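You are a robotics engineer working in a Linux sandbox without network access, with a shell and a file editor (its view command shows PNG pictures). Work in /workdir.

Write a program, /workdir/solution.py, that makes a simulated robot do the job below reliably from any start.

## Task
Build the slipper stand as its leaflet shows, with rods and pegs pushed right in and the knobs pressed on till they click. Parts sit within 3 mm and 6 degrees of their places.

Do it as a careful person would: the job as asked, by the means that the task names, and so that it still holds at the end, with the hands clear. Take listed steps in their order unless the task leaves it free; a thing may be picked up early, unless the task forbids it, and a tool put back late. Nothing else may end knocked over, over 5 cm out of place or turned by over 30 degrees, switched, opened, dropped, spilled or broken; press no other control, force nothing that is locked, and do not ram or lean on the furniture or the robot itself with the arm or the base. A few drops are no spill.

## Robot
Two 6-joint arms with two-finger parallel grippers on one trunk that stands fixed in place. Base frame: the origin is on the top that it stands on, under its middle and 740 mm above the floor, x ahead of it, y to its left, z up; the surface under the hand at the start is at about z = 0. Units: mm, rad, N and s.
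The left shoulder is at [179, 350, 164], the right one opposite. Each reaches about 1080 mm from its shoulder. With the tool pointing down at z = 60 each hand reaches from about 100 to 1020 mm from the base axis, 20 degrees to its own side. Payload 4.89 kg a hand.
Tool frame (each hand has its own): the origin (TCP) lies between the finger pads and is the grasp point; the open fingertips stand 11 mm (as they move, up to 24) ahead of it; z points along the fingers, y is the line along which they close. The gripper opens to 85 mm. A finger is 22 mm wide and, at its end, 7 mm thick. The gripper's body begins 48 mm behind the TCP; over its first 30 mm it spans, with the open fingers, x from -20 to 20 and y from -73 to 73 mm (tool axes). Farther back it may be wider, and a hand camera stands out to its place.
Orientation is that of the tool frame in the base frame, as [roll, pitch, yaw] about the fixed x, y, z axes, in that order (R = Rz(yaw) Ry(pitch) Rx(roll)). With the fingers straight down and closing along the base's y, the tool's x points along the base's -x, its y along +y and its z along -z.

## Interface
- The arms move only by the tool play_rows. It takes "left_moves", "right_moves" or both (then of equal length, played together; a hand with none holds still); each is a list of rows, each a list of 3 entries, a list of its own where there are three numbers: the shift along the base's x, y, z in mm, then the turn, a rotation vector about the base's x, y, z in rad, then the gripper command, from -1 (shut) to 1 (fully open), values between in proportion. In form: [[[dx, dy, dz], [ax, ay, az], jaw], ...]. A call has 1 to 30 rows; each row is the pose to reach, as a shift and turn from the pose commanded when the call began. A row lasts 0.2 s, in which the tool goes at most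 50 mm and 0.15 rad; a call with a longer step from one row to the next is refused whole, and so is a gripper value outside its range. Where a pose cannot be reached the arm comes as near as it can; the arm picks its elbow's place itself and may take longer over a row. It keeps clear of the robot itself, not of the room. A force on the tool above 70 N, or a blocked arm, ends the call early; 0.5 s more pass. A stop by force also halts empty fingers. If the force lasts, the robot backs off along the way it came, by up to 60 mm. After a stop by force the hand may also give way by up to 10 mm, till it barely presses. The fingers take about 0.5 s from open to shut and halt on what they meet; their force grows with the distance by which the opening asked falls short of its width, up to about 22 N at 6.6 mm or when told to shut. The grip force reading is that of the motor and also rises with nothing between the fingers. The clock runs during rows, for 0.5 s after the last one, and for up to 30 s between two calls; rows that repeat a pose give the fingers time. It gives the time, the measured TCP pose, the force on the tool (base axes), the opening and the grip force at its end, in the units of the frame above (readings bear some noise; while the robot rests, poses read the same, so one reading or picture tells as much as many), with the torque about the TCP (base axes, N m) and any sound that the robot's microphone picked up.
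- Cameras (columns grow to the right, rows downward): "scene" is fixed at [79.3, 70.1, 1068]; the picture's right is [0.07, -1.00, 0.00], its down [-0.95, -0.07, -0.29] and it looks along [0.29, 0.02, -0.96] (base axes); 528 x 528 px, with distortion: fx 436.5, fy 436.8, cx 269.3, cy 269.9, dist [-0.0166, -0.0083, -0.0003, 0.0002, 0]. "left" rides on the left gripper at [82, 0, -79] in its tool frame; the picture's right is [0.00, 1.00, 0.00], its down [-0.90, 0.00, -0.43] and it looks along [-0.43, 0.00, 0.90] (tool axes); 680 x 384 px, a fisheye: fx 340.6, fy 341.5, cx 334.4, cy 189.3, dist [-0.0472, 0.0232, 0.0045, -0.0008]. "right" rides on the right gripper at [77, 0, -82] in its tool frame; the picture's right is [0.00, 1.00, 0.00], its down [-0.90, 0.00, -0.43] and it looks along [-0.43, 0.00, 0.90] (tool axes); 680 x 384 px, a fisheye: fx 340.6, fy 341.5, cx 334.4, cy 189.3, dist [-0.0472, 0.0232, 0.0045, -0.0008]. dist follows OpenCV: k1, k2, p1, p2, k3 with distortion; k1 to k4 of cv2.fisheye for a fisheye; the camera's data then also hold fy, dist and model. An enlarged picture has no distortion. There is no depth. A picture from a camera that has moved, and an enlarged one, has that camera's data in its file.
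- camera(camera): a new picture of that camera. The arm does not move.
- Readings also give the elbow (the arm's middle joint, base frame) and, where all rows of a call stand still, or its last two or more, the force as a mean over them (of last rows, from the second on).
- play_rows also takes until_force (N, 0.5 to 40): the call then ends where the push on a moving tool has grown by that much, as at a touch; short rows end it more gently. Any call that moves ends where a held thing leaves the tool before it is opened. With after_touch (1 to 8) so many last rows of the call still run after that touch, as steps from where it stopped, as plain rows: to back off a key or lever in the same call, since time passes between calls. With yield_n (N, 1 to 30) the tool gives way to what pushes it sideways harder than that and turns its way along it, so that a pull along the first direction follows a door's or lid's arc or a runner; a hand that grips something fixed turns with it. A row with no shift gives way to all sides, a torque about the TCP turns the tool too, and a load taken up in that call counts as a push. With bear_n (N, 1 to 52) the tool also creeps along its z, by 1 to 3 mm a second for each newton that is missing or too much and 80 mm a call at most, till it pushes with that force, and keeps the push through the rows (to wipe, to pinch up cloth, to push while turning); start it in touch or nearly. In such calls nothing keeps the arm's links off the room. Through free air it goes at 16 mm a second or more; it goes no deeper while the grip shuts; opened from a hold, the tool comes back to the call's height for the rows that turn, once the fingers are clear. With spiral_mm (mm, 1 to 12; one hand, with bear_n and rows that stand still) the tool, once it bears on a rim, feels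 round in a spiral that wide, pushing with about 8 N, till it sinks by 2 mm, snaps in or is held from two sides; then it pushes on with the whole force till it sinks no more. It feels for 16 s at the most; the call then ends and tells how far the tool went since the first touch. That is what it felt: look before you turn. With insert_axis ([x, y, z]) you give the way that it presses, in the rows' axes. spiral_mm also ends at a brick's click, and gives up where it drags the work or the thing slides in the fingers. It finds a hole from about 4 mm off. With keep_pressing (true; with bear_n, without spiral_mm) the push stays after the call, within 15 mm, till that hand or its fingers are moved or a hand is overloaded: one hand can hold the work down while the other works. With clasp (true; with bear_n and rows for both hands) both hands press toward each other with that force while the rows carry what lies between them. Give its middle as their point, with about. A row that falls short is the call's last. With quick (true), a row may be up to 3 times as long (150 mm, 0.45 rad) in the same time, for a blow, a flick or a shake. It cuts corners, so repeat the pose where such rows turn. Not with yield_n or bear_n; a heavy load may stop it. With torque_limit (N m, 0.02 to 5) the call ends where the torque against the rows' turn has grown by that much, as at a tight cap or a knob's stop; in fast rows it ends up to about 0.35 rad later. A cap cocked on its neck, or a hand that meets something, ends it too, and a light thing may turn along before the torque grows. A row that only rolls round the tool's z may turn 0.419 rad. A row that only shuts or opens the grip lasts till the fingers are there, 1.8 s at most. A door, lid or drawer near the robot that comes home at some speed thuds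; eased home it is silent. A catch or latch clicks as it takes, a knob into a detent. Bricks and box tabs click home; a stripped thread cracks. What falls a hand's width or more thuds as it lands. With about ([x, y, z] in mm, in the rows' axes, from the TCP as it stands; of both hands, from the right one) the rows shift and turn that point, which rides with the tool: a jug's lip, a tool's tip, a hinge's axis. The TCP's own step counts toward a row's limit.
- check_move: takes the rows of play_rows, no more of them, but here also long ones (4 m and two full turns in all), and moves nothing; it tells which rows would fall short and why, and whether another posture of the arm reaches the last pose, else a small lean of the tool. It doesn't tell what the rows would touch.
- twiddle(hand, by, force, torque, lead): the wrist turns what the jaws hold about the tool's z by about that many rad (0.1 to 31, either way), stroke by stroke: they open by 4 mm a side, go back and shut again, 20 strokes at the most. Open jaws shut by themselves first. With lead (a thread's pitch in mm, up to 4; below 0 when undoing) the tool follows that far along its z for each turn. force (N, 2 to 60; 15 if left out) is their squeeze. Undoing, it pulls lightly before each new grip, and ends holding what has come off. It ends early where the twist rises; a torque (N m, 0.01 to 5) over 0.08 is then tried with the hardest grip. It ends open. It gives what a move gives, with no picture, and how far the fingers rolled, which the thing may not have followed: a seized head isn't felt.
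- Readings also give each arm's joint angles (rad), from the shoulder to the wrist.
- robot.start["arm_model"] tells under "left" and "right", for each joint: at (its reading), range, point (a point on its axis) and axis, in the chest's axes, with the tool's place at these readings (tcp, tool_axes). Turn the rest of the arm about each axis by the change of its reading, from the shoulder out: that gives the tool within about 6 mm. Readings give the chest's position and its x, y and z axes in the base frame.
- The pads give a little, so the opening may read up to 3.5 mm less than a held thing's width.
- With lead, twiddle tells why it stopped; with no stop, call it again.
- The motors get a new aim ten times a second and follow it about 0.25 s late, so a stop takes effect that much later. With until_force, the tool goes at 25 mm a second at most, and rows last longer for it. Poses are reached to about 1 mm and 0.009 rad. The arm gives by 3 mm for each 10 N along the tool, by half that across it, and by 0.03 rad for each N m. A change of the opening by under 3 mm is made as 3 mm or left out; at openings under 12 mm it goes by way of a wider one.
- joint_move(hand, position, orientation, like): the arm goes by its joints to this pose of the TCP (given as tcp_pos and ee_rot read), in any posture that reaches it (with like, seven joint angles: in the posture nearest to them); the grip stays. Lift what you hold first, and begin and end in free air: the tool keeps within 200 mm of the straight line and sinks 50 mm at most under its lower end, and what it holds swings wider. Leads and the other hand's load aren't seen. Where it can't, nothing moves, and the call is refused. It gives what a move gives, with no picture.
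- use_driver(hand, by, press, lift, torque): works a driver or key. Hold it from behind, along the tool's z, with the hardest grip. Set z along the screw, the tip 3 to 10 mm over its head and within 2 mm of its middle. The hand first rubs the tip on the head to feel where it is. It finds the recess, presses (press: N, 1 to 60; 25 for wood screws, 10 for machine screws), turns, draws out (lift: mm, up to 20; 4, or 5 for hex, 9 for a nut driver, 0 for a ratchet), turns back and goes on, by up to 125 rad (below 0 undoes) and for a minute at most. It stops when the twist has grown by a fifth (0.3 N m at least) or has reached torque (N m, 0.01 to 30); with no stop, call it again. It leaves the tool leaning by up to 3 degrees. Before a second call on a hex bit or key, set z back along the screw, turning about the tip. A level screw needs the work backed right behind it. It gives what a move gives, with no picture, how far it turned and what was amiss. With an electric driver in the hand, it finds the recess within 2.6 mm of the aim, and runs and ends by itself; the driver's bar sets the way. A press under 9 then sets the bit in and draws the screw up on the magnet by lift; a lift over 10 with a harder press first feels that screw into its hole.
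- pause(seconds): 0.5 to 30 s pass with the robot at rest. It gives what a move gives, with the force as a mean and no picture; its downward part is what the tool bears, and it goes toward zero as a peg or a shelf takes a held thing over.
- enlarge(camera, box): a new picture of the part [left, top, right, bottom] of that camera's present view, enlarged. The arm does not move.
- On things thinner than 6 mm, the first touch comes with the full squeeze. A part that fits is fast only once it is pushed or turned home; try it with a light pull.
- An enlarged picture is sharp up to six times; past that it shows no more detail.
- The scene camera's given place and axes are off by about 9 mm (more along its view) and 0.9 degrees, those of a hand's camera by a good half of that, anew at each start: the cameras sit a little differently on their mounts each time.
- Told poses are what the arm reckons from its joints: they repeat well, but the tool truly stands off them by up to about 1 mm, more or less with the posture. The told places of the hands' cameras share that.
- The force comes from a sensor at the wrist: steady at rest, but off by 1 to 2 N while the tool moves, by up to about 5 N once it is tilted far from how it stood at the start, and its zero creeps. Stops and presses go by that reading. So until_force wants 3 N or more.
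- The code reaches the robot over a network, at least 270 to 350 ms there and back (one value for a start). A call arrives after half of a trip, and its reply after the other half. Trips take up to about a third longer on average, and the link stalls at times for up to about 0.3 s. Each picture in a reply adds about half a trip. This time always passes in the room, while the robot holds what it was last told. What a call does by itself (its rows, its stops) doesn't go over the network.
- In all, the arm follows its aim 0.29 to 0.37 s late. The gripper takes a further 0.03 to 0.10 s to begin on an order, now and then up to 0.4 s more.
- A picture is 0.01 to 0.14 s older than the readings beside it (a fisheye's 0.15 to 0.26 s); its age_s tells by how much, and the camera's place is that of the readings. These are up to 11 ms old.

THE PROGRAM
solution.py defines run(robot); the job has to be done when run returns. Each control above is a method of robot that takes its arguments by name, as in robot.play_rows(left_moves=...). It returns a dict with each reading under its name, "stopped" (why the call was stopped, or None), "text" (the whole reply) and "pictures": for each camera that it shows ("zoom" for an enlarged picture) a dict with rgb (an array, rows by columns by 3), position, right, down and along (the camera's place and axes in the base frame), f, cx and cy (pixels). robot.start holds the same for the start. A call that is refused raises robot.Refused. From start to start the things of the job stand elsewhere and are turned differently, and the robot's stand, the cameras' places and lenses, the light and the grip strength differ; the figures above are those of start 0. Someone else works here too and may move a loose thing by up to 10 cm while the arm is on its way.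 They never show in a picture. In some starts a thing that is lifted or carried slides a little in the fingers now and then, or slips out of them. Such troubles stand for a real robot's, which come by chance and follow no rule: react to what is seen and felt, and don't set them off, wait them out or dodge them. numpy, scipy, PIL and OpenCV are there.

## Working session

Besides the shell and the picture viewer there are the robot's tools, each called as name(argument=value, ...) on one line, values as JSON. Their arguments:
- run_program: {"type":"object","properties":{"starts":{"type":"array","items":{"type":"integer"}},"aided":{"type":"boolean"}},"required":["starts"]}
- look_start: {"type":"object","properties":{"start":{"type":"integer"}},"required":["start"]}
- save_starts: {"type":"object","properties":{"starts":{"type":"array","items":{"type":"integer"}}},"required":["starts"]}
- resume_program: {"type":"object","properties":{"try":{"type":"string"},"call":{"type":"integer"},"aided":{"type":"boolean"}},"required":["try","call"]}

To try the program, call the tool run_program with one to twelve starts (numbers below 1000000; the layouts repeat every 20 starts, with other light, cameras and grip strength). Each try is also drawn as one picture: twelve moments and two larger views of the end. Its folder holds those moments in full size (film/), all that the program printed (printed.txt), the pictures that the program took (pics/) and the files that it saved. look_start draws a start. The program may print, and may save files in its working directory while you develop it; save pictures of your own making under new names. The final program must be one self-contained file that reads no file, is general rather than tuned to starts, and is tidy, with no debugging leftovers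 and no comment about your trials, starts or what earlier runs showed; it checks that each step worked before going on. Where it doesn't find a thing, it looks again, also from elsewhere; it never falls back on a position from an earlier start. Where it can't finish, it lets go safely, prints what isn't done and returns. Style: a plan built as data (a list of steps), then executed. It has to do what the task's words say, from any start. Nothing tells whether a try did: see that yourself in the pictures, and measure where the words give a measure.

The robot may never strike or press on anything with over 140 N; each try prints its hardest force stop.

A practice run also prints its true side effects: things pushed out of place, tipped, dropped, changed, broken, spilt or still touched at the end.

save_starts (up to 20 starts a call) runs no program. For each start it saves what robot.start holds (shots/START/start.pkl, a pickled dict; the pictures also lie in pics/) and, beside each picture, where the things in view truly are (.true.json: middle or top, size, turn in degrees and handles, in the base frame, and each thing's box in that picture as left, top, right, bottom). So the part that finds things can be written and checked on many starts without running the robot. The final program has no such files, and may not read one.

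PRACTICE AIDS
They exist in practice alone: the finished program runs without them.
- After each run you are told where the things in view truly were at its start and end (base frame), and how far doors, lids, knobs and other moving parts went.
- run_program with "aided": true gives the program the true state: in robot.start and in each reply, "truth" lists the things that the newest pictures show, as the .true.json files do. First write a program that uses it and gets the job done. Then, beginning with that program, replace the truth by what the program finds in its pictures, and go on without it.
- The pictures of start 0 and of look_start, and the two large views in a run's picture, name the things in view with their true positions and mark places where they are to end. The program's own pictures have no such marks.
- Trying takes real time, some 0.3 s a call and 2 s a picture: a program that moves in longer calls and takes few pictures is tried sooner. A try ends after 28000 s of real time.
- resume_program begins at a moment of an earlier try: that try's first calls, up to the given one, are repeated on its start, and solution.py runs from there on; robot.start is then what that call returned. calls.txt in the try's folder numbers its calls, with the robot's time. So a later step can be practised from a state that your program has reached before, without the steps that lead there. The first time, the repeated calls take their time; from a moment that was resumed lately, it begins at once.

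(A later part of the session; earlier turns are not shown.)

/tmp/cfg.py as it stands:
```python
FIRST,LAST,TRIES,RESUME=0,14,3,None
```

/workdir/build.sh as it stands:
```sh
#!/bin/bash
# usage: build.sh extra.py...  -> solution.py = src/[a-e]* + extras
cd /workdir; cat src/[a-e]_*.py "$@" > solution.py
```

```bash
cd /workdir && ls && wc -l src/*.py && cat final.sh mk.sh
```

```text
__pycache__
build.sh
cal0.pkl
dbg.py
dev.py
ed.py
final.sh
g.sh
lib0.py
mk.sh
mont.py
pics
refit.py
runs
s.sh
shots
solution.py
src
src_v1
src_v2
src_v3
src_v4
start0
t1.py
t10.py
t11.py
t12.py
t13.py
t2.py
t3.py
t4.py
t5.py
t6.py
t7.py
t8.py
t9.py
v.py
x1.py
x2.py
x3.py
x4.py
x5.py
x_survey.py
   64 src/a_geom.py
   82 src/b_shape.py
  149 src/c_fit.py
  161 src/d_parts.py
  210 src/e_hand.py
  883 src/f_job.py
   10 src/g_run.py
 1559 total
#!/bin/bash
cd /workdir; cat src/[a-z]_*.py | grep -vE '^\s*log\(' > solution.py; python -m py_compile solution.py; python -m pyflakes solution.py 2>/dev/null; grep -nE '\blog\(|pp\(' solution.py | grep -v 'np\.log'; wc -l solution.py
#!/bin/bash
# mk.sh first last tries [resume-run-folder]
cd /workdir
R=None; [ -n "$4" ] && R="'/workdir/runs/$4/state_$(($1-1)).pkl'"
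echo "FIRST,LAST,TRIES,RESUME=$1,$2,$3,$R" > /tmp/cfg.py
./build.sh src/[f-z]_*.py dbg.py /tmp/cfg.py ${X:-x2.py}
```

```bash
cd /workdir && cat src/f_job.py
```

```text
# ---------------------------------------------------------------- the job

SAFE_Z = 260.0


def square(centre, half):
    return np.array(centre, float) + [(i * half, j * half, 0) for i in (-1, 1) for j in (-1, 1)]


def border(pose, half_x, half_y):
    """Points round a level rectangle."""
    return apply(pose, Shape(10).rim(0, half_x, half_y, 0).points)


def box_of(shape, pose, margin=8.0):
    """Corners of a box round a thing."""
    low, high = shape.corners.min(0) - margin, shape.corners.max(0) + margin
    return apply(pose, list(itertools.product(*zip(low, high))))


def level(pose):
    """A part's pose without a pitch or a roll that is too slight to matter."""
    yaw, pitch, roll = Rotation.from_matrix(pose[:3, :3]).as_euler("ZYX", degrees=True)
    return frame(*pose[:3, 3], yaw, pitch * (abs(pitch) > 2), roll * (abs(roll) > 4))


@dataclass(frozen=True)
class Hold:
    """How a kind of part is gripped from above."""
    spots: tuple      # where along it, the best first
    tips: float       # height of the fingertips in its frame
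    width: float
    opening: float
    yaws: tuple       # 180 has the camera on its +x side; at 90 the fingers take it by its ends

    def frames(self, leans):
        """The tool's frames in the part's frame, the most upright first."""
        return [frame(roll=lean) @ tool(x, 0, self.tips + fingertip(self.width), yaw)
                for lean in leans for x in self.spots for yaw in self.yaws]


HOLDS = {
    "heel plate": Hold((0,), 9, 10, 40, (180,)),
    "side board": Hold((0,), 114, 26, 50, (180,)),
    "rod": Hold((96,), -10.5, 19, 32, (180,)),
    "knob": Hold((-3,), -8.5, 22, 36, (0,)),
    "cross rail": Hold((0, 36, -36), 1, 44, 58, (180,)),
    "peg": Hold((6.5,), -9, 15, 27, (180,)),
    "sign": Hold((0,), 17, 4, 24, (180,))}
RELAY_HOLDS = {
    "rod": [Hold((20, -15, -48, -88), -6.5, 10, 24, (180, 0))],
    "knob": [Hold((0,), -9, 25, 40, (90, -90)), Hold((0,), -6, 22, 34, (0, 180))],
    "peg": [Hold((12, 27), -5.5, 15, 27, (180, 0)), Hold((-12, -27), -3.5, 8, 20, (180, 0))]}
LEANS = (0, 8, -8, 14, -14, 20, -20, 28, -28, 36, -36, 44, -44)


@dataclass(frozen=True, eq=False)
class Step:
    title: str
    action: Callable
    kind: str = None
    side: str = "right"
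    seat: np.ndarray = None    # where the part ends, in the stand's frame
    way: tuple = (0, 0, -1)    # along which it goes in
    gates: tuple = ()          # how far it is from its seat where it enters an opening
    short: float = 0.0         # how far from its seat the fingers let go of it
    tip: tuple = (0, 0, 0)     # the point of the part that goes in first


class Job:
    def __init__(self, robot):
        self.robot = robot
        self.hands = {side: Hand(robot, side) for side in ("left", "right")}
        self.left, self.right = self.hands.values()
        self.cast, self.trays = {}, {}
        self.bay = self.stand = self.site = None
        self.obstacles, self.mounted, self.left_at, self.failed_grips = [], [], [], []

    # ------------------------------------------------------------ getting about

    def travel(self, hand, goal, height=SAFE_Z):
        """Up, across and down."""
        hand.settle()
        here = hand.goal
        z = max(height, min(here[2, 3], goal[2, 3]))
        hand.move(*[shifted(T, UP * (z - T[2, 3])) for T in (here, goal) if T[2, 3] < z - 1], goal)

    def park(self, hand):
        y = self.trays[hand.side][1, 3] if hand.side in self.trays else hand.sign * 380
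        goal = tool(380, hand.sign * max(abs(y), 330), 330)
        if hand.sign * (hand.goal[1, 3] - goal[1, 3]) < -30 or self.stand is None:
            self.travel(hand, goal, 330)

    def other(self, hand):
        return self.right if hand is self.left else self.left

    # ------------------------------------------------------------ finding things

    def snap(self, hand, points):
        view = hand.snap(points)
        view.blockers += [(KINDS[s.kind].shape, self.stand @ s.seat) for s in self.mounted]
        return view

    def overview(self, hand, x, y):
        over = (x, y)
        if self.bay is not None:
            over = np.clip(over, (220, self.trays["right"][1, 3]), (self.bay[0, 3] + 30, self.trays["left"][1, 3]))
        self.travel(hand, vantage((*over, 0), 520, 0, 14, 13), 330)
        view = hand.snap(square((x, y, 0), 195))
        self.cast.setdefault(hand.side, colour_cast(view))
        return view

    def survey(self):
        for hand in self.hands.values():
            self.park(hand)
        for hand in self.hands.values():
            centre = np.array([350, 55 + 315 * hand.sign])
            view = self.overview(hand, *centre)
            score, tray = spot(KINDS["tray"], view, centre, 200, self.cast[hand.side])[0]
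            if score < 0.4:
                raise Trouble("a tray is not to be seen")
            self.trays[hand.side] = tray @ frame(yaw=180 * (tray[1, 0] > 0))
            self.obstacles.append(border(tray, 148, 125))
            self.obstacles += [border(T, 100, 22) for s, T in
                               spot(KINDS["cross rail"], view, tray[:2, 3], 200, self.cast[hand.side]) if s > 0.55]
            self.park(hand)
        left, right = self.trays.values()
        self.bay = frame(*(left[:2, 3] + right[:2, 3]) / 2, 0, (heading(left) + heading(right)) / 2)

    def find_base(self):
        """Look for the base between the trays, and then farther round."""
        for x, y in ((0, -60), (0, -170), (-130, -120), (130, -120), (0, 20)):
            centre = apply(self.bay, (x, y, 0))[:2]
            score, pose = spot(KINDS["base"], self.overview(self.right, *centre), centre, 200, self.cast["right"])[0]
            if score > 0.5:
                return pose
        raise Trouble("the base is not to be seen")

    def calibrate(self, hand):
        """Learn where the hand's camera sits and how its arm errs, from views of the base."""
        sightings = []
        for yaw, dx, dy in ((-85, 80, 0), (-85, -60, 0), (0, 0, 0), (85, -60, 0), (85, 80, 0)):
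            hand.move(vantage(self.stand[:3, 3] + (dx, dy, BASE_TOP), 300, yaw))
            view = hand.snap(box_of(BASE, self.stand, 16))
            _, rough = spot(KINDS["base"], view, self.stand[:2, 3], 40, self.cast[hand.side])[0]
            rough = rough @ frame(yaw=180 * round(wrap(heading(self.stand) - heading(rough)) / 180))
            pose, share = max((fit(BASE, shifted(rough, unit(rough[:3, 3] - view.eye) * far), [view], (2, 2, 4, 0.6, 0.6, 1))
                               for far in (-7, 7)), key=lambda found: found[1])
            if share < 0.7:
                raise Trouble("the base is not to be seen")
            edges = Edges(view, BASE, pose, 3)
            sightings.append((view, edges, *edges.nearest(0.7)))

        def misses(p):
            hand.mount_error, hand.lean_error = twist(p[:6]), np.r_[p[6:8], 0]
            base, out = frame(p[8], p[9], 0, p[10]), [p[6:8] * 200]
            for view, edges, offset, weight in sightings:
                expected = apply(view.pose @ inv(hand.camera_at(view.tcp)) @ base, edges.points)
                out.append(np.sqrt(weight) * (((expected - edges.world) * edges.across).sum(1) - offset))
            return np.concatenate(out)

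        hand.shift_error = np.zeros(3)
        solution = least_squares(misses, np.r_[np.zeros(8), self.stand[:2, 3], heading(self.stand)],
                                 loss="soft_l1", f_scale=0.2, x_scale="jac")
        misses(solution.x)
        log("cal", hand.side, solution.x[:3], np.degrees(solution.x[3:8]), solution.x[8:], np.sqrt(np.mean(solution.fun ** 2)))
        return frame(*solution.x[8:10], 0, solution.x[10])

    def label_shows(self, hand, pose):
        """Whether the long side at -y of this pose bears the brass label."""
        hand.move(vantage(apply(pose, (0, -20, BASE_TOP)), 290, heading(pose) + 90, -15))
        view = hand.snap(box_of(BASE, pose))
        x, z = np.meshgrid(np.linspace(-28, 28, 29), np.linspace(8, 16, 5))
        a, b, _ = tint(view.sample(view.rgb, view.project(apply(pose, np.dstack([x, 0 * x - 75, z])))))
        a_side, b_side, _ = tint(view.sample(view.rgb, view.project(apply(pose, np.dstack([x / 2 + 75, 0 * x - 75, z])))))
        log("label", np.median(b - a) - np.median(b_side - a_side))
        return np.median(b - a) - np.median(b_side - a_side) > 0.22

    def sight_stand(self, hand, spread=3.0, view=None):
        """Look at the base and bring its pose up to date."""
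        view = view or self.snap(hand, box_of(BASE, self.stand))
        pose, share = follow(BASE, self.stand, [view], (spread, spread, 0.3, 0.03, 0.03, spread / 2))
        if share < 0.6:
            raise Moved("the base is not where it was")
        self.stand = self.site = frame(*pose[:2, 3], 0, heading(pose))

    def find_stand(self, hand):
        """Find the stand again after it has been moved."""
        self.park(self.other(hand))
        view = self.overview(hand, *self.stand[:2, 3])
        found = spot(KINDS["base"], view, self.stand[:2, 3], 130, self.cast[hand.side])[:2]
        found = [T @ frame(yaw=180 * round(wrap(heading(self.stand) - heading(T)) / 180)) for _, T in found]
        pose, _ = max((fit(BASE, T, [view], (4, 4, 0.3, 0.03, 0.03, 3)) for T in found + [self.stand]), key=lambda f: f[1])
        log("stand", pp(pose))
        self.stand = frame(*pose[:2, 3], 0, heading(pose))
        self.inspect(hand, [])

    # ------------------------------------------------------------ step 1: the base

    def base_route(self, place):
        """Poses through which the base slides to its place: to the freest spot, round, and on."""
        things = np.vstack(self.obstacles + [border(self.bay @ frame(0, 225), 220, 100), border(frame(), 60, 60)])
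        turn = wrap(heading(place) - heading(self.stand))

        def route(pivot):
            a, b = self.stand[:2, 3], place[:2, 3]
            return ([frame(*(a + k * (pivot - a)), 0, heading(self.stand)) for k in np.linspace(0.2, 1, 5)]
                    + [frame(*pivot, 0, heading(self.stand) + k * turn) for k in np.linspace(0, 1, 25)]
                    + [frame(*(pivot + k * (b - pivot)), 0, heading(place)) for k in np.linspace(0.2, 1, 5)])

        def room(pivot):
            gaps = [norm((abs(apply(inv(T), things)[:, :2]) - (105, 75)).clip(0), axis=1).min() for T in route(pivot)]
            return np.minimum(gaps[4:], 25).min() + 0.1 * np.minimum(gaps, 25).mean() - 0.01 * norm(pivot - place[:2, 3])

        pivot = max((apply(self.bay, (x, y, 0))[:2] for x in range(-40, 41, 10) for y in range(-120, 21, 10)), key=room)
        log("pivot", pivot, room(pivot), turn)
        return [frame(*pivot, 0, heading(self.stand) + k * turn) for k in np.linspace(0, 1, int(abs(turn) / 20) + 2)] + [place]

    def place_base(self, step):
        if self.bay is None:
            self.survey()
        self.stand = self.find_base()
        self.stand = self.calibrate(self.right)
        self.stand = self.stand @ frame(yaw=180 * (self.stand[1, 0] > 0))
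        self.stand = self.stand @ frame(yaw=180 * (not self.label_shows(self.right, self.stand)))
        if not any(self.slide_base(self.right, self.bay @ frame(0, 15)) for _ in range(3)):
            raise Trouble("the base is not in its place")
        if not self.label_shows(self.right, self.stand):
            raise Trouble("the label is not in front")
        self.park(self.right)
        self.travel(self.left, vantage(apply(self.stand, (0, 0, BASE_TOP)), 300, -85))
        seen = self.calibrate(self.left)
        self.left.shift_error = self.stand[:3, 3] - seen[:3, 3]

    def drag(self, hand, goal):
        """Move with something that rubs on the table and may catch now and then."""
        for _ in range(4):
            caught = hand.play(hand.line(hand.goal, goal, 12), until_force=25)
            hand.settle()
            if not caught:
                return
        raise Trouble("the base does not slide")

    def base_grip(self, hand, route):
        """A pinch on the wall between a slot and the base's end, and as much of the route as the arm follows with it."""
        for count in range(len(route), 0, -1):
            poses, options = [self.stand] + route[:count], []
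            for end, yaw in itertools.product((1, -1), (90, -90)):
                grip = tool(end * 96.3, 0, BASE_TOP - 5 + fingertip(17.5), yaw)
                turns = np.array([hand.wrist_turn(T @ grip) for T in poses])
                if abs(np.diff(turns)).max() < 90 and abs(turns).max() < 165:
                    nearest = min(norm((T @ grip)[:2, 3]) for T in poses)
                    options.append((min(nearest, 250) - 0.3 * abs(turns).max(), grip))
            for _, grip in sorted(options, key=lambda option: -option[0]):
                if hand.reaches(shifted(self.stand @ grip, 60 * UP), *[T @ grip for T in poses]):
                    log("basegrip", count, len(route), pp(grip))
                    return grip, route[:count]
        raise Trouble("no grip on the base is in reach")

    def slide_base(self, hand, place):
        """Slide the base toward its place. Returns whether one grip took it all the way."""
        grip, route = self.base_grip(hand, self.base_route(place))
        hand.opening = 22
        for height in (130, 14):
            hand.move(shifted(self.stand @ grip, height * UP))
            self.sight_stand(hand)
        hand.move(shifted(self.stand @ grip, 10 * UP))
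        if hand.feel(-10 * UP, 6) and hand.pose[2, 3] > grip[2, 3] + 2:
            raise Trouble("the finger missed the base's slot")
        hand.set_opening(0)
        if abs(hand.width - 16.5) > 4:
            raise Trouble("the base is not between the fingers")
        held = grip
        for T in route + route[-1:] * 2:
            self.drag(hand, T @ held)
            view = hand.snap(box_of(BASE, T, 20))
            self.stand = max((fit(BASE, hand.pose @ frame(yaw=lag) @ inv(grip), [view], (1.5, 3, 0.3, 0.03, 0.03, 2))
                              for lag in range(-16, 17, 8)), key=lambda found: found[1])[0]
            self.stand = frame(*self.stand[:2, 3], 0, heading(self.stand))
            held = inv(self.stand) @ hand.goal
            log("slid", pp(self.stand), "for", pp(T), "held", pp(held))
        hand.move(self.stand @ grip)
        hand.set_opening(23)
        hand.move(shifted(hand.goal, 60 * UP))
        hand.opening = FULL_OPEN
        hand.move(vantage(apply(self.stand, (0, 0, BASE_TOP)), 300, heading(self.stand) + 90))
        self.sight_stand(hand, 8)
        return route[-1] is place

    # ------------------------------------------------------------ fetching a part

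    def has_room(self, goal):
        """Whether the gripper's body and camera keep off the table and the stand at this frame of the tool."""
        x, y, z = apply(inv(self.stand) @ goal, HULL).T
        top = 172 if any(step.kind == "side board" for step in self.mounted) else 50
        return (z > np.where((abs(x) < 115) & (abs(y) < 75), top, 22)).all()
< truncated lines 297-579 >
...gates[0]
        least_known = self.stand[:3, 0] if step.way[2] else UP
        for aside in (0, 1.5, -1.5):
            self.line_up(hand, step, gate, aside * least_known)
            if self.advance(hand, step, end):
                return
            if step.kind != "rod":
                hand.play([hand.goal] * 5, bear_n=10, spiral_mm=3, insert_axis=(self.stand[:3, :3] @ step.way).tolist())
                log("spiral", pp(inv(self.site) @ hand.pose @ hand.load), round(self.gap(hand, step), 1))
                if self.gap(hand, step) < end + 2.5:
                    return
            self.withdraw(hand, step, gate + 12)
            hand.settle()
        raise Trouble(f"the {step.kind} does not go in")

    def cross(self, hand, step):
        """Push a rod on, across the stand and into the far board."""
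        gate, other = step.gates[1], self.other(hand)
        other.move(shifted(other.goal, self.stand[:3, :3] @ step.way * (step.gates[0] - gate)))
        if not self.advance(hand, step, gate + 10):
            raise Trouble("the rod is stuck")
        for _ in range(3):
            self.swing(hand, step, gate)
            if self.advance(hand, step, step.short):
                return
            self.withdraw(hand, step, gate + 10)
        raise Trouble("the rod does not go into the far board")

    # ------------------------------------------------------------ pressing

    def prop(self, hand, point, way, run, force=4):
        """Bring the side of the shut fingers to a point of the stand, along `way`."""
        way = np.array(way, float)
        goal = self.stand @ tool(*point - 11 * way + UP * (fingertip(0) - 7), 180 * (way[0] < 0))
        start = shifted(goal, -run * self.stand[:3, :3] @ way)
        hand.opening = 0
        self.travel(hand, shifted(start, 25 * UP), 200)
        if hand.feel(-25 * UP, 5, 5):
            raise Trouble("something is in the fingers' way")
        hand.feel(goal[:3, 3] - hand.goal[:3, 3], force, 3)
        hand.aim_known = False
        log("prop", pp(inv(self.stand) @ hand.pose))

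    def leave(self, hand, way):
        back = shifted(hand.goal, -10 * self.stand[:3, :3] @ way)
        hand.move(back, shifted(back, 70 * UP))

    def play_both(self, goals):
        reply = self.robot.play_rows(**{f"{hand.side}_moves": hand.rows([T] * 3) for hand, T in goals.items()})
        for hand, T in goals.items():
            hand.read(reply)
            hand.aim = hand.told if reply["stopped"] else hand.to_told(T)

    def squeeze(self, end, force):
        """The right hand holds its fingers at `end` while the left closes in, until a snap or that force."""
        way = self.stand[:3, 0]
        idle = (self.right.force - self.left.force) @ way / 2
        for _ in range(14):
            back = np.clip(end + 11 - apply(inv(self.stand), self.right.pose[:3, 3])[0], -2, 2)
            self.play_both({self.left: shifted(self.left.goal, 1.2 * way), self.right: shifted(self.right.goal, back * way)})
            push = (self.right.force - self.left.force) @ way / 2 - min(idle, 0)
            log("sq", round(back, 1), round(push, 1), round(apply(inv(self.stand), self.left.pose[:3, 3])[0], 1), self.left.snapped)
            if self.left.snapped or push > force:
                break
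        self.play_both({hand: hand.pose for hand in self.hands.values()})
        return push

    # ------------------------------------------------------------ checking

    def inspect(self, hand, steps, limit=2.5):
        """Look at the stand. Returns those of the steps whose part is not in its seat, with how far it is off."""
        self.park(self.other(hand))
        hand.opening = FULL_OPEN
        amiss = dict.fromkeys(steps, np.inf)
        for aside in (0, 35 * hand.sign, -20 * hand.sign):
            self.travel(hand, vantage(apply(self.stand, (0, 0, 70)), 330, heading(self.stand) + 90 - aside, -8), 260)
            view = self.snap(hand, apply(self.stand, list(itertools.product((-125, 125), (-80, 80), (0, 170)))))
            self.sight_stand(hand, 3, view)
            amiss = {step: min(off, self.offset(view, step, self.cast[hand.side])) for step, off in amiss.items()}
            amiss = {step: off for step, off in amiss.items() if off >= limit}
            if not amiss:
                break
        return amiss

    def offset(self, view, step, cast):
        """How far a part is from its seat."""
        seat, kind = self.stand @ step.seat, KINDS[step.kind]
        every, view.blockers = view.blockers, [(shape, T) for shape, T in view.blockers if not np.allclose(T, seat, atol=8)]
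        spread = (0.5, 0.5, 1, 0.3, 2, 0.3) if kind.shape is BOARD else (3, 1, 1, 0.3, 0.5, 0.5)
        pose, share = follow(kind.shape, seat, [view], spread)
        there = share > 0.38 and coloured(kind, view, pose, cast)
        view.blockers = every
        middle = kind.shape.corners.mean(0)
        log("is", step.title, pp(inv(seat) @ pose), round(share, 2), there)
        return norm(apply(pose, middle) - apply(seat, middle)) if there else np.inf

    # ------------------------------------------------------------ the steps

    def bring(self, step):
        """Have the step's part in the hand, before its first opening."""
        hand = self.hands[step.side]
        if hand.load is None:
            self.park(self.other(hand))
            self.fetch(hand, KINDS[step.kind])
        self.site = self.stand
        self.travel(hand, self.before(hand, step, step.gates[0] + 30), 230)
        hand.rest()
        hand.idle = hand.force
        return hand

    def release(self, hand, step):
        hand.load, self.left_at = None, []
        hand.set_opening(HOLDS[step.kind].opening)
        hand.move(shifted(hand.goal, 60 * UP))
        if step not in self.mounted:
            self.mounted.append(step)

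    def confirm(self, hand, step, limit=6.0):
        """Check the step's part. If it has come to lie beside its seat, it is to be fetched from there."""
        off = self.inspect(hand, [step], limit).get(step)
        if off is None:
            return
        if step.way[2] or off > 20:
            stray = self.find(hand, KINDS[step.kind], [self.stand[:2, 3]])
            if stray is not None and abs(apply(inv(self.bay), stray[:3, 3])[0]) < 180 and (
                    norm((stray - self.stand @ step.seat)[:3, 3]) > 3):
                self.mounted.remove(step)
                self.left_at = [stray[:2, 3]]
        raise Trouble(f"the {step.kind} is not in its seat")

    def lower(self, step):
        """A part that goes in from above."""
        if step not in self.mounted:
            hand = self.bring(step)
            self.enter(hand, step, 0)
            self.release(hand, step)
        self.confirm(self.hands[step.side], step)

    def push_in(self, hand, step, force):
        """Push a rod or a peg the rest of the way with the shut fingers."""
        end = KINDS[step.kind].shape.corners[:, 0].max() + 1.5
        self.prop(hand, apply(step.seat, (end, 0, 0)), step.way, 28, force)
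        self.leave(hand, step.way)

    def thread(self, step):
        """A rod, held by its head, goes through both boards while the other hand's camera watches."""
        hand = self.hands[step.side]
        if step not in self.mounted:
            self.bring(step)
            self.enter(hand, step, step.gates[0] - 20)
            self.cross(hand, step)
            self.release(hand, step)
            self.park(self.other(hand))
        self.push_in(hand, step, 4)
        self.confirm(hand, step)

    def lock(self, step):
        """A peg goes in while the other hand backs the frame, at the rail's far end or at the peg that is there."""
        hand, back = self.hands[step.side], np.negative(step.way)
        pegged = any(s.kind == "peg" and s is not step for s in self.mounted)
        end, z = (PEG_END, PEG_Z) if pegged else (100, RAIL_Z + 10)
        if step not in self.mounted:
            self.bring(step)
        self.prop(self.other(hand), np.array([end * step.way[0], 0, z]), back, 16)
        if step not in self.mounted:
            self.enter(hand, step, step.short)
            self.release(hand, step)
        self.push_in(hand, step, 10)
        self.leave(self.other(hand), back)
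        self.confirm(hand, step)

    def press_on(self, step):
        """A knob: the right hand backs the rod's head while the left presses the knob on till it snaps."""
        head = np.array([ROD_END, step.seat[1, 3], ROD_Z])
        if step not in self.mounted:
            hand = self.bring(step)
            hand.snapped = False
            self.prop(self.right, head, LEFT, 14)
            self.enter(hand, step, 4)
            self.squeeze(ROD_END, 22)
            self.release(hand, step)
        elif not self.left.snapped:
            self.prop(self.right, head, LEFT, 14)
        if not self.left.snapped:
            self.prop(self.left, apply(step.seat, (-14.5, 0, 0)), RIGHT, 14)
            self.squeeze(ROD_END, 40)
            self.leave(self.left, RIGHT)
        self.leave(self.right, LEFT)
        if not self.left.snapped:
            raise Trouble("the knob did not snap on")
        self.confirm(self.left, step, 8)

    def straighten(self, step):
        """Stand the side boards upright by pinching each tenon where it belongs."""
        hand, boards = self.hands[step.side], [s for s in self.mounted if s.kind == "side board"]
        self.inspect(hand, [])
        for board in boards:
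            grip = self.stand @ board.seat @ tool(0, 0, 124 + fingertip(12), 90)
            hand.opening = 44
            self.travel(hand, shifted(grip, 35 * UP), 230)
            if hand.feel(-35 * UP, 5, 5):
                raise Trouble("something is in the fingers' way")
            hand.set_opening(0)
            hand.set_opening(30)
            hand.move(shifted(hand.goal, 45 * UP))
        if self.inspect(hand, boards, 1.8):
            raise Trouble("a side board leans")

    def push_pegs(self, step):
        """Both hands push the pegs right in, which also stands the frame upright."""
        self.left.snapped = False
        for hand, way in ((self.right, LEFT), (self.left, RIGHT)):
            self.prop(hand, np.array([-way[0] * PEG_END, 0, PEG_Z]), way, 12)
        push = self.squeeze(PEG_END, 7)
        self.leave(self.left, RIGHT)
        self.leave(self.right, LEFT)
        if push < 5 or self.inspect(self.right, [s for s in self.mounted if s.kind == "peg"]):
            raise Trouble("a peg is not right in")

    def review(self, step):
        """Measure every part. A frame that leans is stood up again."""
        if self.inspect(self.right, self.mounted, 2.0):
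            self.push_pegs(step)
            amiss = self.inspect(self.right, self.mounted, 3.0)
            if amiss:
                raise Trouble("not in its seat: " + ", ".join(s.title for s in amiss))
        self.park(self.right)

    # ------------------------------------------------------------ when a step fails

    def clear(self, step):
        """Get both hands clear of the work. A part that is still held stays in the hand."""
        for hand in self.hands.values():
            hand.rest()
            if hand.load is not None and not hand.holds:
                hand.load = None
                self.left_at = [hand.pose[:2, 3]]
        hand = self.hands[step.side]
        if hand.load is not None and norm((hand.pose @ hand.load - self.stand @ step.seat)[:3, 3]) < step.gates[0] + 25:
            self.withdraw(hand, step, step.gates[0] + 30)
        for hand in self.hands.values():
            if hand.pose[2, 3] < 180:
                if hand.load is None:
                    hand.set_opening(min(FULL_OPEN, hand.width + 8))
                hand.feel(-50 * hand.goal[:3, 2], 15, 6)
                hand.feel(UP * (230 - hand.pose[2, 3]), 15, 6)

    def recover(self, step, trouble, keep):
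        """After a failure: hands clear, a held part kept for another try or else put back, the stand found again."""
        self.clear(step)
        for hand in self.hands.values():
            if hand.load is None:
                self.park(hand)
        hand = self.hands[step.side]
        if hand.load is not None and not (keep and hand.hold is HOLDS[step.kind]):
            self.put_down(hand, hand.taken_at)
        if step is not PLAN[0] and (isinstance(trouble, Moved) or not keep):
            watcher = hand if hand.load is None else self.other(hand)
            self.find_stand(watcher)
            self.park(watcher)

    def let_go(self):
        """Lower what is still held until it rests, open the fingers and rise."""
        for hand in self.hands.values():
            if hand.load is not None:
                hand.feel(-hand.pose[2, 3] * UP, 4, 4)
                hand.set_opening(min(FULL_OPEN, hand.width + 15))
                hand.feel(80 * UP, 15, 6)

    def perform(self, step):
        """Do a step, in a few attempts if need be. Returns whether it was done."""
        for keep in (True, False) * 3:
            log("=== step", PLAN.index(step), step.title)
            try:
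                step.action(self, step)
                return True
            except (Trouble, self.robot.Refused) as trouble:
                print(f"{step.title}: {trouble}")
                log("TROUBLE", trouble)
                try:
                    self.recover(step, trouble, keep)
                except (Trouble, self.robot.Refused) as further:
                    print(f"{step.title}: {further}")
                    log("TROUBLE in recovery", further)
        return False


LEFT, RIGHT = (-1, 0, 0), (1, 0, 0)
PLAN = [
    Step("base, label to the front", Job.place_base),
    Step("heel plate", Job.lower, "heel plate", "left", frame(z=RECESS_FLOOR), gates=(6,)),
    Step("right side board", Job.lower, "side board", "left", frame(BOARD_X, 0, BASE_TOP), gates=(16,), tip=(0, 0, -16)),
    Step("left side board", Job.lower, "side board", "left", frame(-BOARD_X, 0, BASE_TOP), gates=(16,), tip=(0, 0, -16)),
    Step("back rod", Job.thread, "rod", "right", frame(2, ROD_Y, ROD_Z), LEFT, (188, 26), 10, (-103, 0, 0)),
    Step("front rod", Job.thread, "rod", "right", frame(2, -ROD_Y, ROD_Z), LEFT, (188, 26), 10, (-103, 0, 0)),
    Step("back knob", Job.press_on, "knob", "left", frame(-99.5, ROD_Y, KNOB_Z), RIGHT, (16,), 0, (12.5, 0, 0)),
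    Step("front knob", Job.press_on, "knob", "left", frame(-99.5, -ROD_Y, KNOB_Z), RIGHT, (16,), 0, (12.5, 0, 0)),
    Step("side boards upright", Job.straighten),
    Step("cross rail", Job.lower, "cross rail", "right", frame(z=RAIL_Z), gates=(33,)),
    Step("right peg", Job.lock, "peg", "right", frame(90, 0, PEG_Z), LEFT, (27,), 16.5, (-30, 0, 0)),
    Step("left peg", Job.lock, "peg", "left", frame(-90, 0, PEG_Z, 180), RIGHT, (27,), 16.5, (-30, 0, 0)),
    Step("pegs right in", Job.push_pegs),
    Step("sign", Job.lower, "sign", "right", frame(z=RAIL_Z + 5), gates=(9,)),
    Step("last check", Job.review),
]
```

```bash
cd /workdir && sed -n 290,585p src/f_job.py
```

```text
    # ------------------------------------------------------------ fetching a part

    def has_room(self, goal):
        """Whether the gripper's body and camera keep off the table and the stand at this frame of the tool."""
        x, y, z = apply(inv(self.stand) @ goal, HULL).T
        top = 172 if any(step.kind == "side board" for step in self.mounted) else 50
        return (z > np.where((abs(x) < 115) & (abs(y) < 75), top, 22)).all()

    def grip_for(self, hand, kind, pose, holds):
        """Of these holds, one that the arm reaches, with its most upright frame; or None. What has failed comes last."""
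        def failures(choice):
            goal = pose @ choice[1]
            return sum(norm((goal - T)[:3, 3]) < 12 and abs(goal[:2, 1] @ T[:2, 1]) > 0.5 for T in self.failed_grips)

        choices = [(hold, grip) for hold in holds for grip in hold.frames(LEANS if kind.round else (0,))]
        for hold, grip in sorted(choices, key=failures):
            goal = level(pose) @ grip
            nearer = shifted(goal, np.r_[6 * unit(hand.axis - goal[:2, 3]), 0])
            if self.has_room(goal) and hand.reaches(nearer @ frame(z=-150), nearer, shifted(nearer, 45 * UP)):
                log("grip", pp(grip), round(norm(goal[:2, 3] - hand.axis)))
                return hold, grip
        return None

    def locate(self, hand, kind, rough, eye):
        """The true pose of a part that was spotted from `eye`, at whatever height it lies; or None."""
        views, middle = [], rough[:3, 3] + UP * (kind.level - kind.rest)
        tilt = min(np.clip((420 - middle[0]) / 9, 5, 24), (160 + self.bay[0, 3] - middle[0]) / 8)
        about = frame(*middle, roll=16 * hand.sign * (kind.shape is BOARD))
        for yaw, more in ((0, -8), (-25 * hand.sign, 9)):
            self.travel(hand, about @ vantage((0, 0, 0), 320, yaw, tilt + more, 13), 200)
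            views.append(self.snap(hand, box_of(kind.shape, rough, 25)))
        guesses = [(rough, (4, 4, 1.5, 0.3, 0.3, 4))]
        if kind.lying is not None:
            ray = (middle - eye) / (middle - eye)[2]
            slant = frame(pitch=800 / np.ptp(kind.shape.corners[:, 0])) if kind.round else frame(roll=18)
            for turn, top in itertools.product((frame(), slant, inv(slant)), (TRAY_FLOOR, 0, 13, BASE_TOP)):
                guess = shifted(rough, ray * (top + kind.lying - rough[2, 3])) @ turn
                guesses.append((guess, (4, 4, 3, 0.3 if kind.round else 4, 3, 4)))
        best, best_share = None, 0.38
        for guess, spread in guesses:
            pose, _ = fit(kind.shape, guess, views, spread)
            share = min(fit(kind.shape, pose, [view], (1, 1, 0.3, 0.3, 1, 0.5), nearby=True)[1] for view in views)
            if share > best_share + 0.06 and coloured(kind, views[0], pose, self.cast[hand.side]):
                best, best_share = pose, share
            if best_share > 0.65:
                break
        return best

    def places(self, hand):
        """Where to look for a part: where it was last let go, in its tray, and all over this side of the table."""
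        tray = self.trays[hand.side][:2, 3]
        return self.left_at + [tray, tray] + [apply(self.bay, (-hand.sign * x, y, 0))[:2] for x, y in (
            (100, -120), (400, 100), (400, -150), (-200, -100))]

    def find(self, hand, kind, places):
        """The pose of a loose part of this kind, or None."""
        for centre in places:
            view = self.overview(hand, *centre)
            found = spot(kind, view, centre, 200, self.cast[hand.side])
            log("found", kind.name, [(round(s, 2), pp(T)) for s, T in found if s > 0.3])
            found = [(s < found[0][0] - 0.15, hand.sign * T[1, 3], T) for s, T in found if s > 0.45 and self.within_bounds(T)]
            for _, _, rough in sorted(found, key=lambda f: f[:2]):
                rough = rough @ frame(yaw=180 * (kind.period == 180 and rough[1, 0] > 0))
                pose = self.locate(hand, kind, rough, view.eye)
                if pose is not None:
                    return pose
        return None

    def within_bounds(self, pose):
        """Whether this is a place for a loose part: off the leaflet, the walls and the parts that are mounted."""
        x, y, _ = apply(inv(self.bay), pose[:3, 3])
        x_stand, y_stand, _ = apply(inv(self.stand), pose[:3, 3])
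        on_stand = abs(x_stand) < 120 and abs(y_stand) < 75 and len(self.mounted) > 1
        return abs(x) < 580 and -260 < y < (135 if abs(x) < 260 else 225) and not on_stand

    def take(self, hand, kind, pose, choice):
        """Grip a part and lift it. It is looked at again on the way, since it may have been moved."""
        if choice is None:
            raise Trouble(f"there is no grip on the {kind.name}")
        (hold, grip), pose = choice, level(pose)
        hand.opening = hold.opening
        hand.move(pose @ grip @ frame(z=-150), pose @ grip @ frame(z=-45))
        hand.settle()
        seen, share = fit(kind.shape, pose, [hand.snap(box_of(kind.shape, pose, 15))], (2, 2, 0.3, 0.3, 0.5, 1.5))
        if share < 0.45:
            raise Trouble(f"the {kind.name} is not where it was")
        pose = level(seen)
        self.failed_grips.append(pose @ grip)
        hand.move(pose @ grip @ frame(z=-30))
        if hand.feel(30 * (pose @ grip)[:3, 2], 5, 5):
            log("touched early", untwist(inv(pose @ grip) @ hand.pose))
            if norm((hand.pose - pose @ grip)[:3, 3]) > min(8, -hold.tips if kind.round else 8):
                raise Trouble(f"the fingers do not get round the {kind.name}")
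            hand.move(hand.goal @ frame(z=fingertip(hold.opening) - fingertip(hold.width) - 1.5))
        if fit(kind.shape, seen, [hand.snap(box_of(kind.shape, seen))], (1, 1, 0.3, 0.3, 0.5, 0.5))[1] < 0.35:
            raise Trouble(f"the {kind.name} is not where it was")
        hand.set_opening(0)
        log("width", hand.width, "force", hand.force)
        if abs(hand.width - hold.width) > 2.5:
            hand.set_opening(hold.opening)
            raise Trouble(f"the fingers did not close on the {kind.name} alone")
        self.failed_grips = []
        hand.taken_at, hand.hold, hand.load = hand.goal, hold, inv(grip)
        hand.load[[0, 2], 3] = (inv(hand.pose) @ pose)[[0, 2], 3]
        hand.move(shifted(hand.goal, 40 * UP), step=10)
        hand.rest()
        log("width", hand.width, "force", hand.force, hand.torque, "load", pp(hand.load))
        if not hand.holds:
            raise Trouble(f"the {kind.name} is not in the hand")
        if grip[2, 2] > -0.995:
            hand.move(hand.goal @ frame(z=-80))

    def put_down(self, hand, goal, height=230.0):
        """Set the held part down where the tool's frame `goal` has it resting, and let go."""
        self.travel(hand, shifted(goal, 35 * UP), height)
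        hand.feel(-40 * UP, 4, 4)
        pose, hand.load = hand.pose @ hand.load, None
        self.left_at = [pose[:2, 3]]
        hand.set_opening(hand.width + 15)
        hand.move(hand.goal @ frame(z=-40))
        return pose

    def bore_shows(self, hand, pose):
        """Whether the knob's end at -x is the open one."""
        hand.move(vantage(pose[:3, 3], 190, heading(pose), -15, -5))
        view = hand.snap(box_of(KNOB, pose))
        face, _ = fit(KNOB, pose, [view], (1.5, 1.5, 0.3, 0.3, 0.3, 1.5))
        middle, round_it = (np.median(view.sample(view.tones, view.project(apply(face, Shape().ring(-12.5, 0, 0, r).points[None]))))
                            for r in (2.5, 6.7))
        log("bore", middle, round_it)
        return middle < 0.85 * round_it

    def relay(self, hand, kind, pose):
        """Move a round part to where the fingers get well round it: a knob to its tray's floor, others before the stand."""
        self.take(hand, kind, pose, self.grip_for(hand, kind, pose, RELAY_HOLDS[kind.name]))
        if kind.shape is KNOB:
            tray = self.trays[hand.side]
            place = min((tray @ frame(60, 25, TRAY_FLOOR + kind.lying, yaw) for yaw in (0, 180)),
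                        key=lambda T: abs(wrap(tool_yaw(hand.placing(T, True)) - tool_yaw(hand.goal))))
            height = 80 if norm((pose - tray)[:2, 3]) < 170 else 230
        else:
            place, height = self.stand @ frame(-45 * hand.sign, -125, kind.lying, 90 + 90 * hand.sign), 230
        pose = self.put_down(hand, hand.placing(place, True), height)
        pose = frame(*pose[:2, 3], place[2, 3], heading(place))
        pose = self.locate(hand, kind, pose, pose[:3, 3] + 300 * UP)
        if pose is None:
            raise Trouble(f"the {kind.name} is not where it was put")
        return pose

    def fetch(self, hand, kind):
        """Find a part and take it as it is to be held for mounting."""
        pose, holds = self.find(hand, kind, self.places(hand)), [HOLDS[kind.name]]
        if pose is None:
            raise Trouble(f"no {kind.name} is to be seen")
        awkward = kind.shape is KNOB or (kind.round and len(self.failed_grips) > 1)
        choice = None if awkward else self.grip_for(hand, kind, pose, holds)
        if choice is None and kind.round:
            pose = self.relay(hand, kind, pose)
            if kind.shape is KNOB:
                pose = level(pose) @ frame(yaw=180 * self.bore_shows(hand, level(pose)))
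            choice = self.grip_for(hand, kind, pose, holds)
        self.take(hand, kind, pose, choice)

    def sight_load(self, hand, kind, also=np.zeros((0, 3))):
        """Look at the part in the hand and bring its place there up to date."""
        view = self.snap(hand, np.vstack([box_of(kind.shape, hand.pose @ hand.load), also]))
        pose, share = follow(kind.shape, hand.pose @ hand.load, [view], (3, 0.5, 3, 0.3, 3, 0.5))
        if share < 0.5:
            pose, share = max((fit(kind.shape, hand.pose @ frame(pitch=turn) @ hand.load, [view], (5, 0.5, 5, 0.3, 3, 0.5))
                               for turn in range(-18, 19, 6)), key=lambda found: found[1])
        if share < 0.4 or not hand.holds:
            raise Trouble(f"the {kind.name} is not in the hand as it was")
        hand.load = inv(hand.pose) @ pose
        log("load", pp(hand.load), round(share, 2))
        view.blockers.append((kind.shape, pose))
        return view

    # ------------------------------------------------------------ lining a part up

    def gap(self, hand, step):
        """How far the held part's tip still has to go."""
        return (apply(step.seat, step.tip) - apply(inv(self.site) @ hand.pose @ hand.load, step.tip)) @ step.way

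    def before(self, hand, step, distance):
        """The tool's frame that has the held part lined up this far before its seat."""
        return hand.placing(self.site @ shifted(step.seat, -distance * np.array(step.way)), KINDS[step.kind].round)

    def witness(self, hand, step, gate):
        """The other hand's camera measures the rod against the hole that it enters next, from two sides."""
        other, views = self.other(hand), []
        hole = apply(step.seat, step.tip) - gate * np.array(step.way)
        board = self.stand @ frame(np.copysign(BOARD_X, hole[0]), 0, BASE_TOP)
        for lean in (27, -27):
            goal = self.stand @ frame(*hole, roll=lean + 0.1 * hole[1]) @ vantage((10, 0, 0), 200, 180, 10, 3)
            self.travel(other, goal, 240 if norm(goal[:2, 3] - other.goal[:2, 3]) < 130 else 300)
            view = self.snap(other, apply(self.stand, square(hole + (35, 0, 0), 75)))
            view.blockers = view.blockers[:1] + [(ROD, hand.pose @ hand.load)]
            seen, share = follow(BOARD, board, [view], (2, 2, 1, 1, 1.5, 0.5))
            if share < 0.5:
                raise Moved("the side board is not where it was")
            there = apply(self.stand, hole)
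            log("board off", apply(inv(self.stand) @ seen @ inv(board), there) - hole, round(share, 2))
            view.pose = shifted(view.pose, there - apply(seen @ inv(board), there))
            view.blockers[1:] = [(BOARD, self.stand @ frame(x, 0, BASE_TOP)) for x in (-BOARD_X, BOARD_X)]
            views.append(view)
        pose, share = fit(ROD, hand.pose @ hand.load, views, (1.5, 1.5, 2.5, 0.03, 1.2, 0.5))
        if share < 0.5:
            raise Trouble("the rod is not to be seen")
        log("witness", apply(inv(self.stand) @ pose, step.tip), "own", apply(inv(self.stand) @ hand.pose @ hand.load, step.tip), round(share, 2))
        hand.load = inv(hand.pose) @ pose

    def look(self, hand, step, gate):
        """Measure the held part and, where it shows, what the part goes into."""
        kind = KINDS[step.kind]
        if step.kind == "rod":
            self.sight_load(hand, kind)
            self.witness(hand, step, gate)
        elif step.kind == "knob":
            rod = self.stand @ frame(0, *step.seat[1:3, 3])
            view = self.sight_load(hand, kind, box_of(ROD_STUB, rod))
            view.blockers = []
            seen, share = fit(ROD_STUB, rod, [view], (0.3, 0.8, 0.1, 0.03, 0.03, 0.03))
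            log("stub", (inv(rod) @ seen)[:3, 3], share)
            if share > 0.7 and norm((seen - rod)[:3, 3]) < 3:
                self.site = shifted(self.stand, (seen - rod)[:3, 3])
        elif step.kind == "sign":
            rail = self.site @ frame(z=RAIL_Z)
            rail, share = follow(RAIL, rail, [self.sight_load(hand, kind, box_of(RAIL, rail))], (2, 1, 0.3, 0.1, 0.1, 0.5))
            if share < 0.5:
                raise Moved("the cross rail is not where it was")
            self.site = frame(*rail[:2, 3], 0, heading(rail))
        elif step.kind in ("cross rail", "peg"):
            self.sight_load(hand, kind)
        else:
            self.sight_stand(hand, 2, self.sight_load(hand, kind, box_of(BASE, self.stand)))

    def line_up(self, hand, step, gate, aside):
        """Bring the part's tip, truly aligned, to just before an opening."""
        tip, way = np.array(step.tip), self.stand[:3, :3] @ step.way
        self.look(hand, step, gate)
        for _ in range(3):
            hand.turn_to(self.before(hand, step, gate + 9), apply(hand.load, tip), way)
            self.look(hand, step, gate)
            if norm(untwist(inv(self.before(hand, step, gate)) @ hand.pose)[3:]) < 0.03:
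                break
        for distance in (5.5, 2):
            if hand.home_in(shifted(self.before(hand, step, gate + distance), aside), apply(hand.load, tip)):
                break
        log("lined", pp(inv(self.site) @ hand.pose @ hand.load), apply(inv(self.site) @ hand.pose @ hand.load, tip))

    def swing(self, hand, step, gate):
        """Swing a rod about the hole that it is in, till its tip points at the other one."""
        way = self.stand[:3, :3] @ step.way
        for _ in range(3):
            self.witness(hand, step, gate)
            rod, gap = hand.pose @ hand.load, self.gap(hand, step)
            miss = apply(self.stand @ step.seat, step.tip) - gap * way - apply(rod, step.tip)
            log("miss", miss)
            if norm(miss) < 1.3:
                break
            arm = step.gates[0] - 6 - gap
            pivot = np.array(step.tip) + (arm, 0, 0)
            about = frame(*apply(rod, pivot))
            hand.turn_to(about @ twist(np.r_[0, 0, 0, np.cross(way, miss) / arm]) @ inv(about) @ hand.goal,
                         apply(hand.load, pivot), way)

    def advance(self, hand, step, gap):
        """Push the part on until it is this far from its seat, giving way to what presses on it from the side."""
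        way = self.stand[:3, :3] @ step.way
        for _ in range(4):
            hand.feel(way * (self.gap(hand, step) - (gap or -3)), 5, 6)
            log("part", pp(inv(self.site) @ hand.pose @ hand.load), round(self.gap(hand, step), 1))
            if self.gap(hand, step) < gap + 2.5:
                return True
            if step.way[2]:
                break
            hand.rest()
            aside = np.cross(way, np.cross(hand.force - hand.idle, way))
            log("aside", aside)
            if norm(aside) < 1.5:
                break
            hand.move(shifted(hand.goal, unit(aside)))
        return False

    def withdraw(self, hand, step, gap):
        hand.feel(self.stand[:3, :3] @ step.way * min(0, self.gap(hand, step) - gap), 15, 6)

    def enter(self, hand, step, end):
        """Put the part's tip through its first opening. What stops on the rim feels round, or is lined up anew."""
        gate = step.gates[0]
        least_known = self.stand[:3, 0] if step.way[2] else UP
        for aside in (0, 1.5, -1.5):
            self.line_up(hand, step, gate, aside * least_known)
            if self.advance(hand, step, end):
                return
            if step.kind != "rod":
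```

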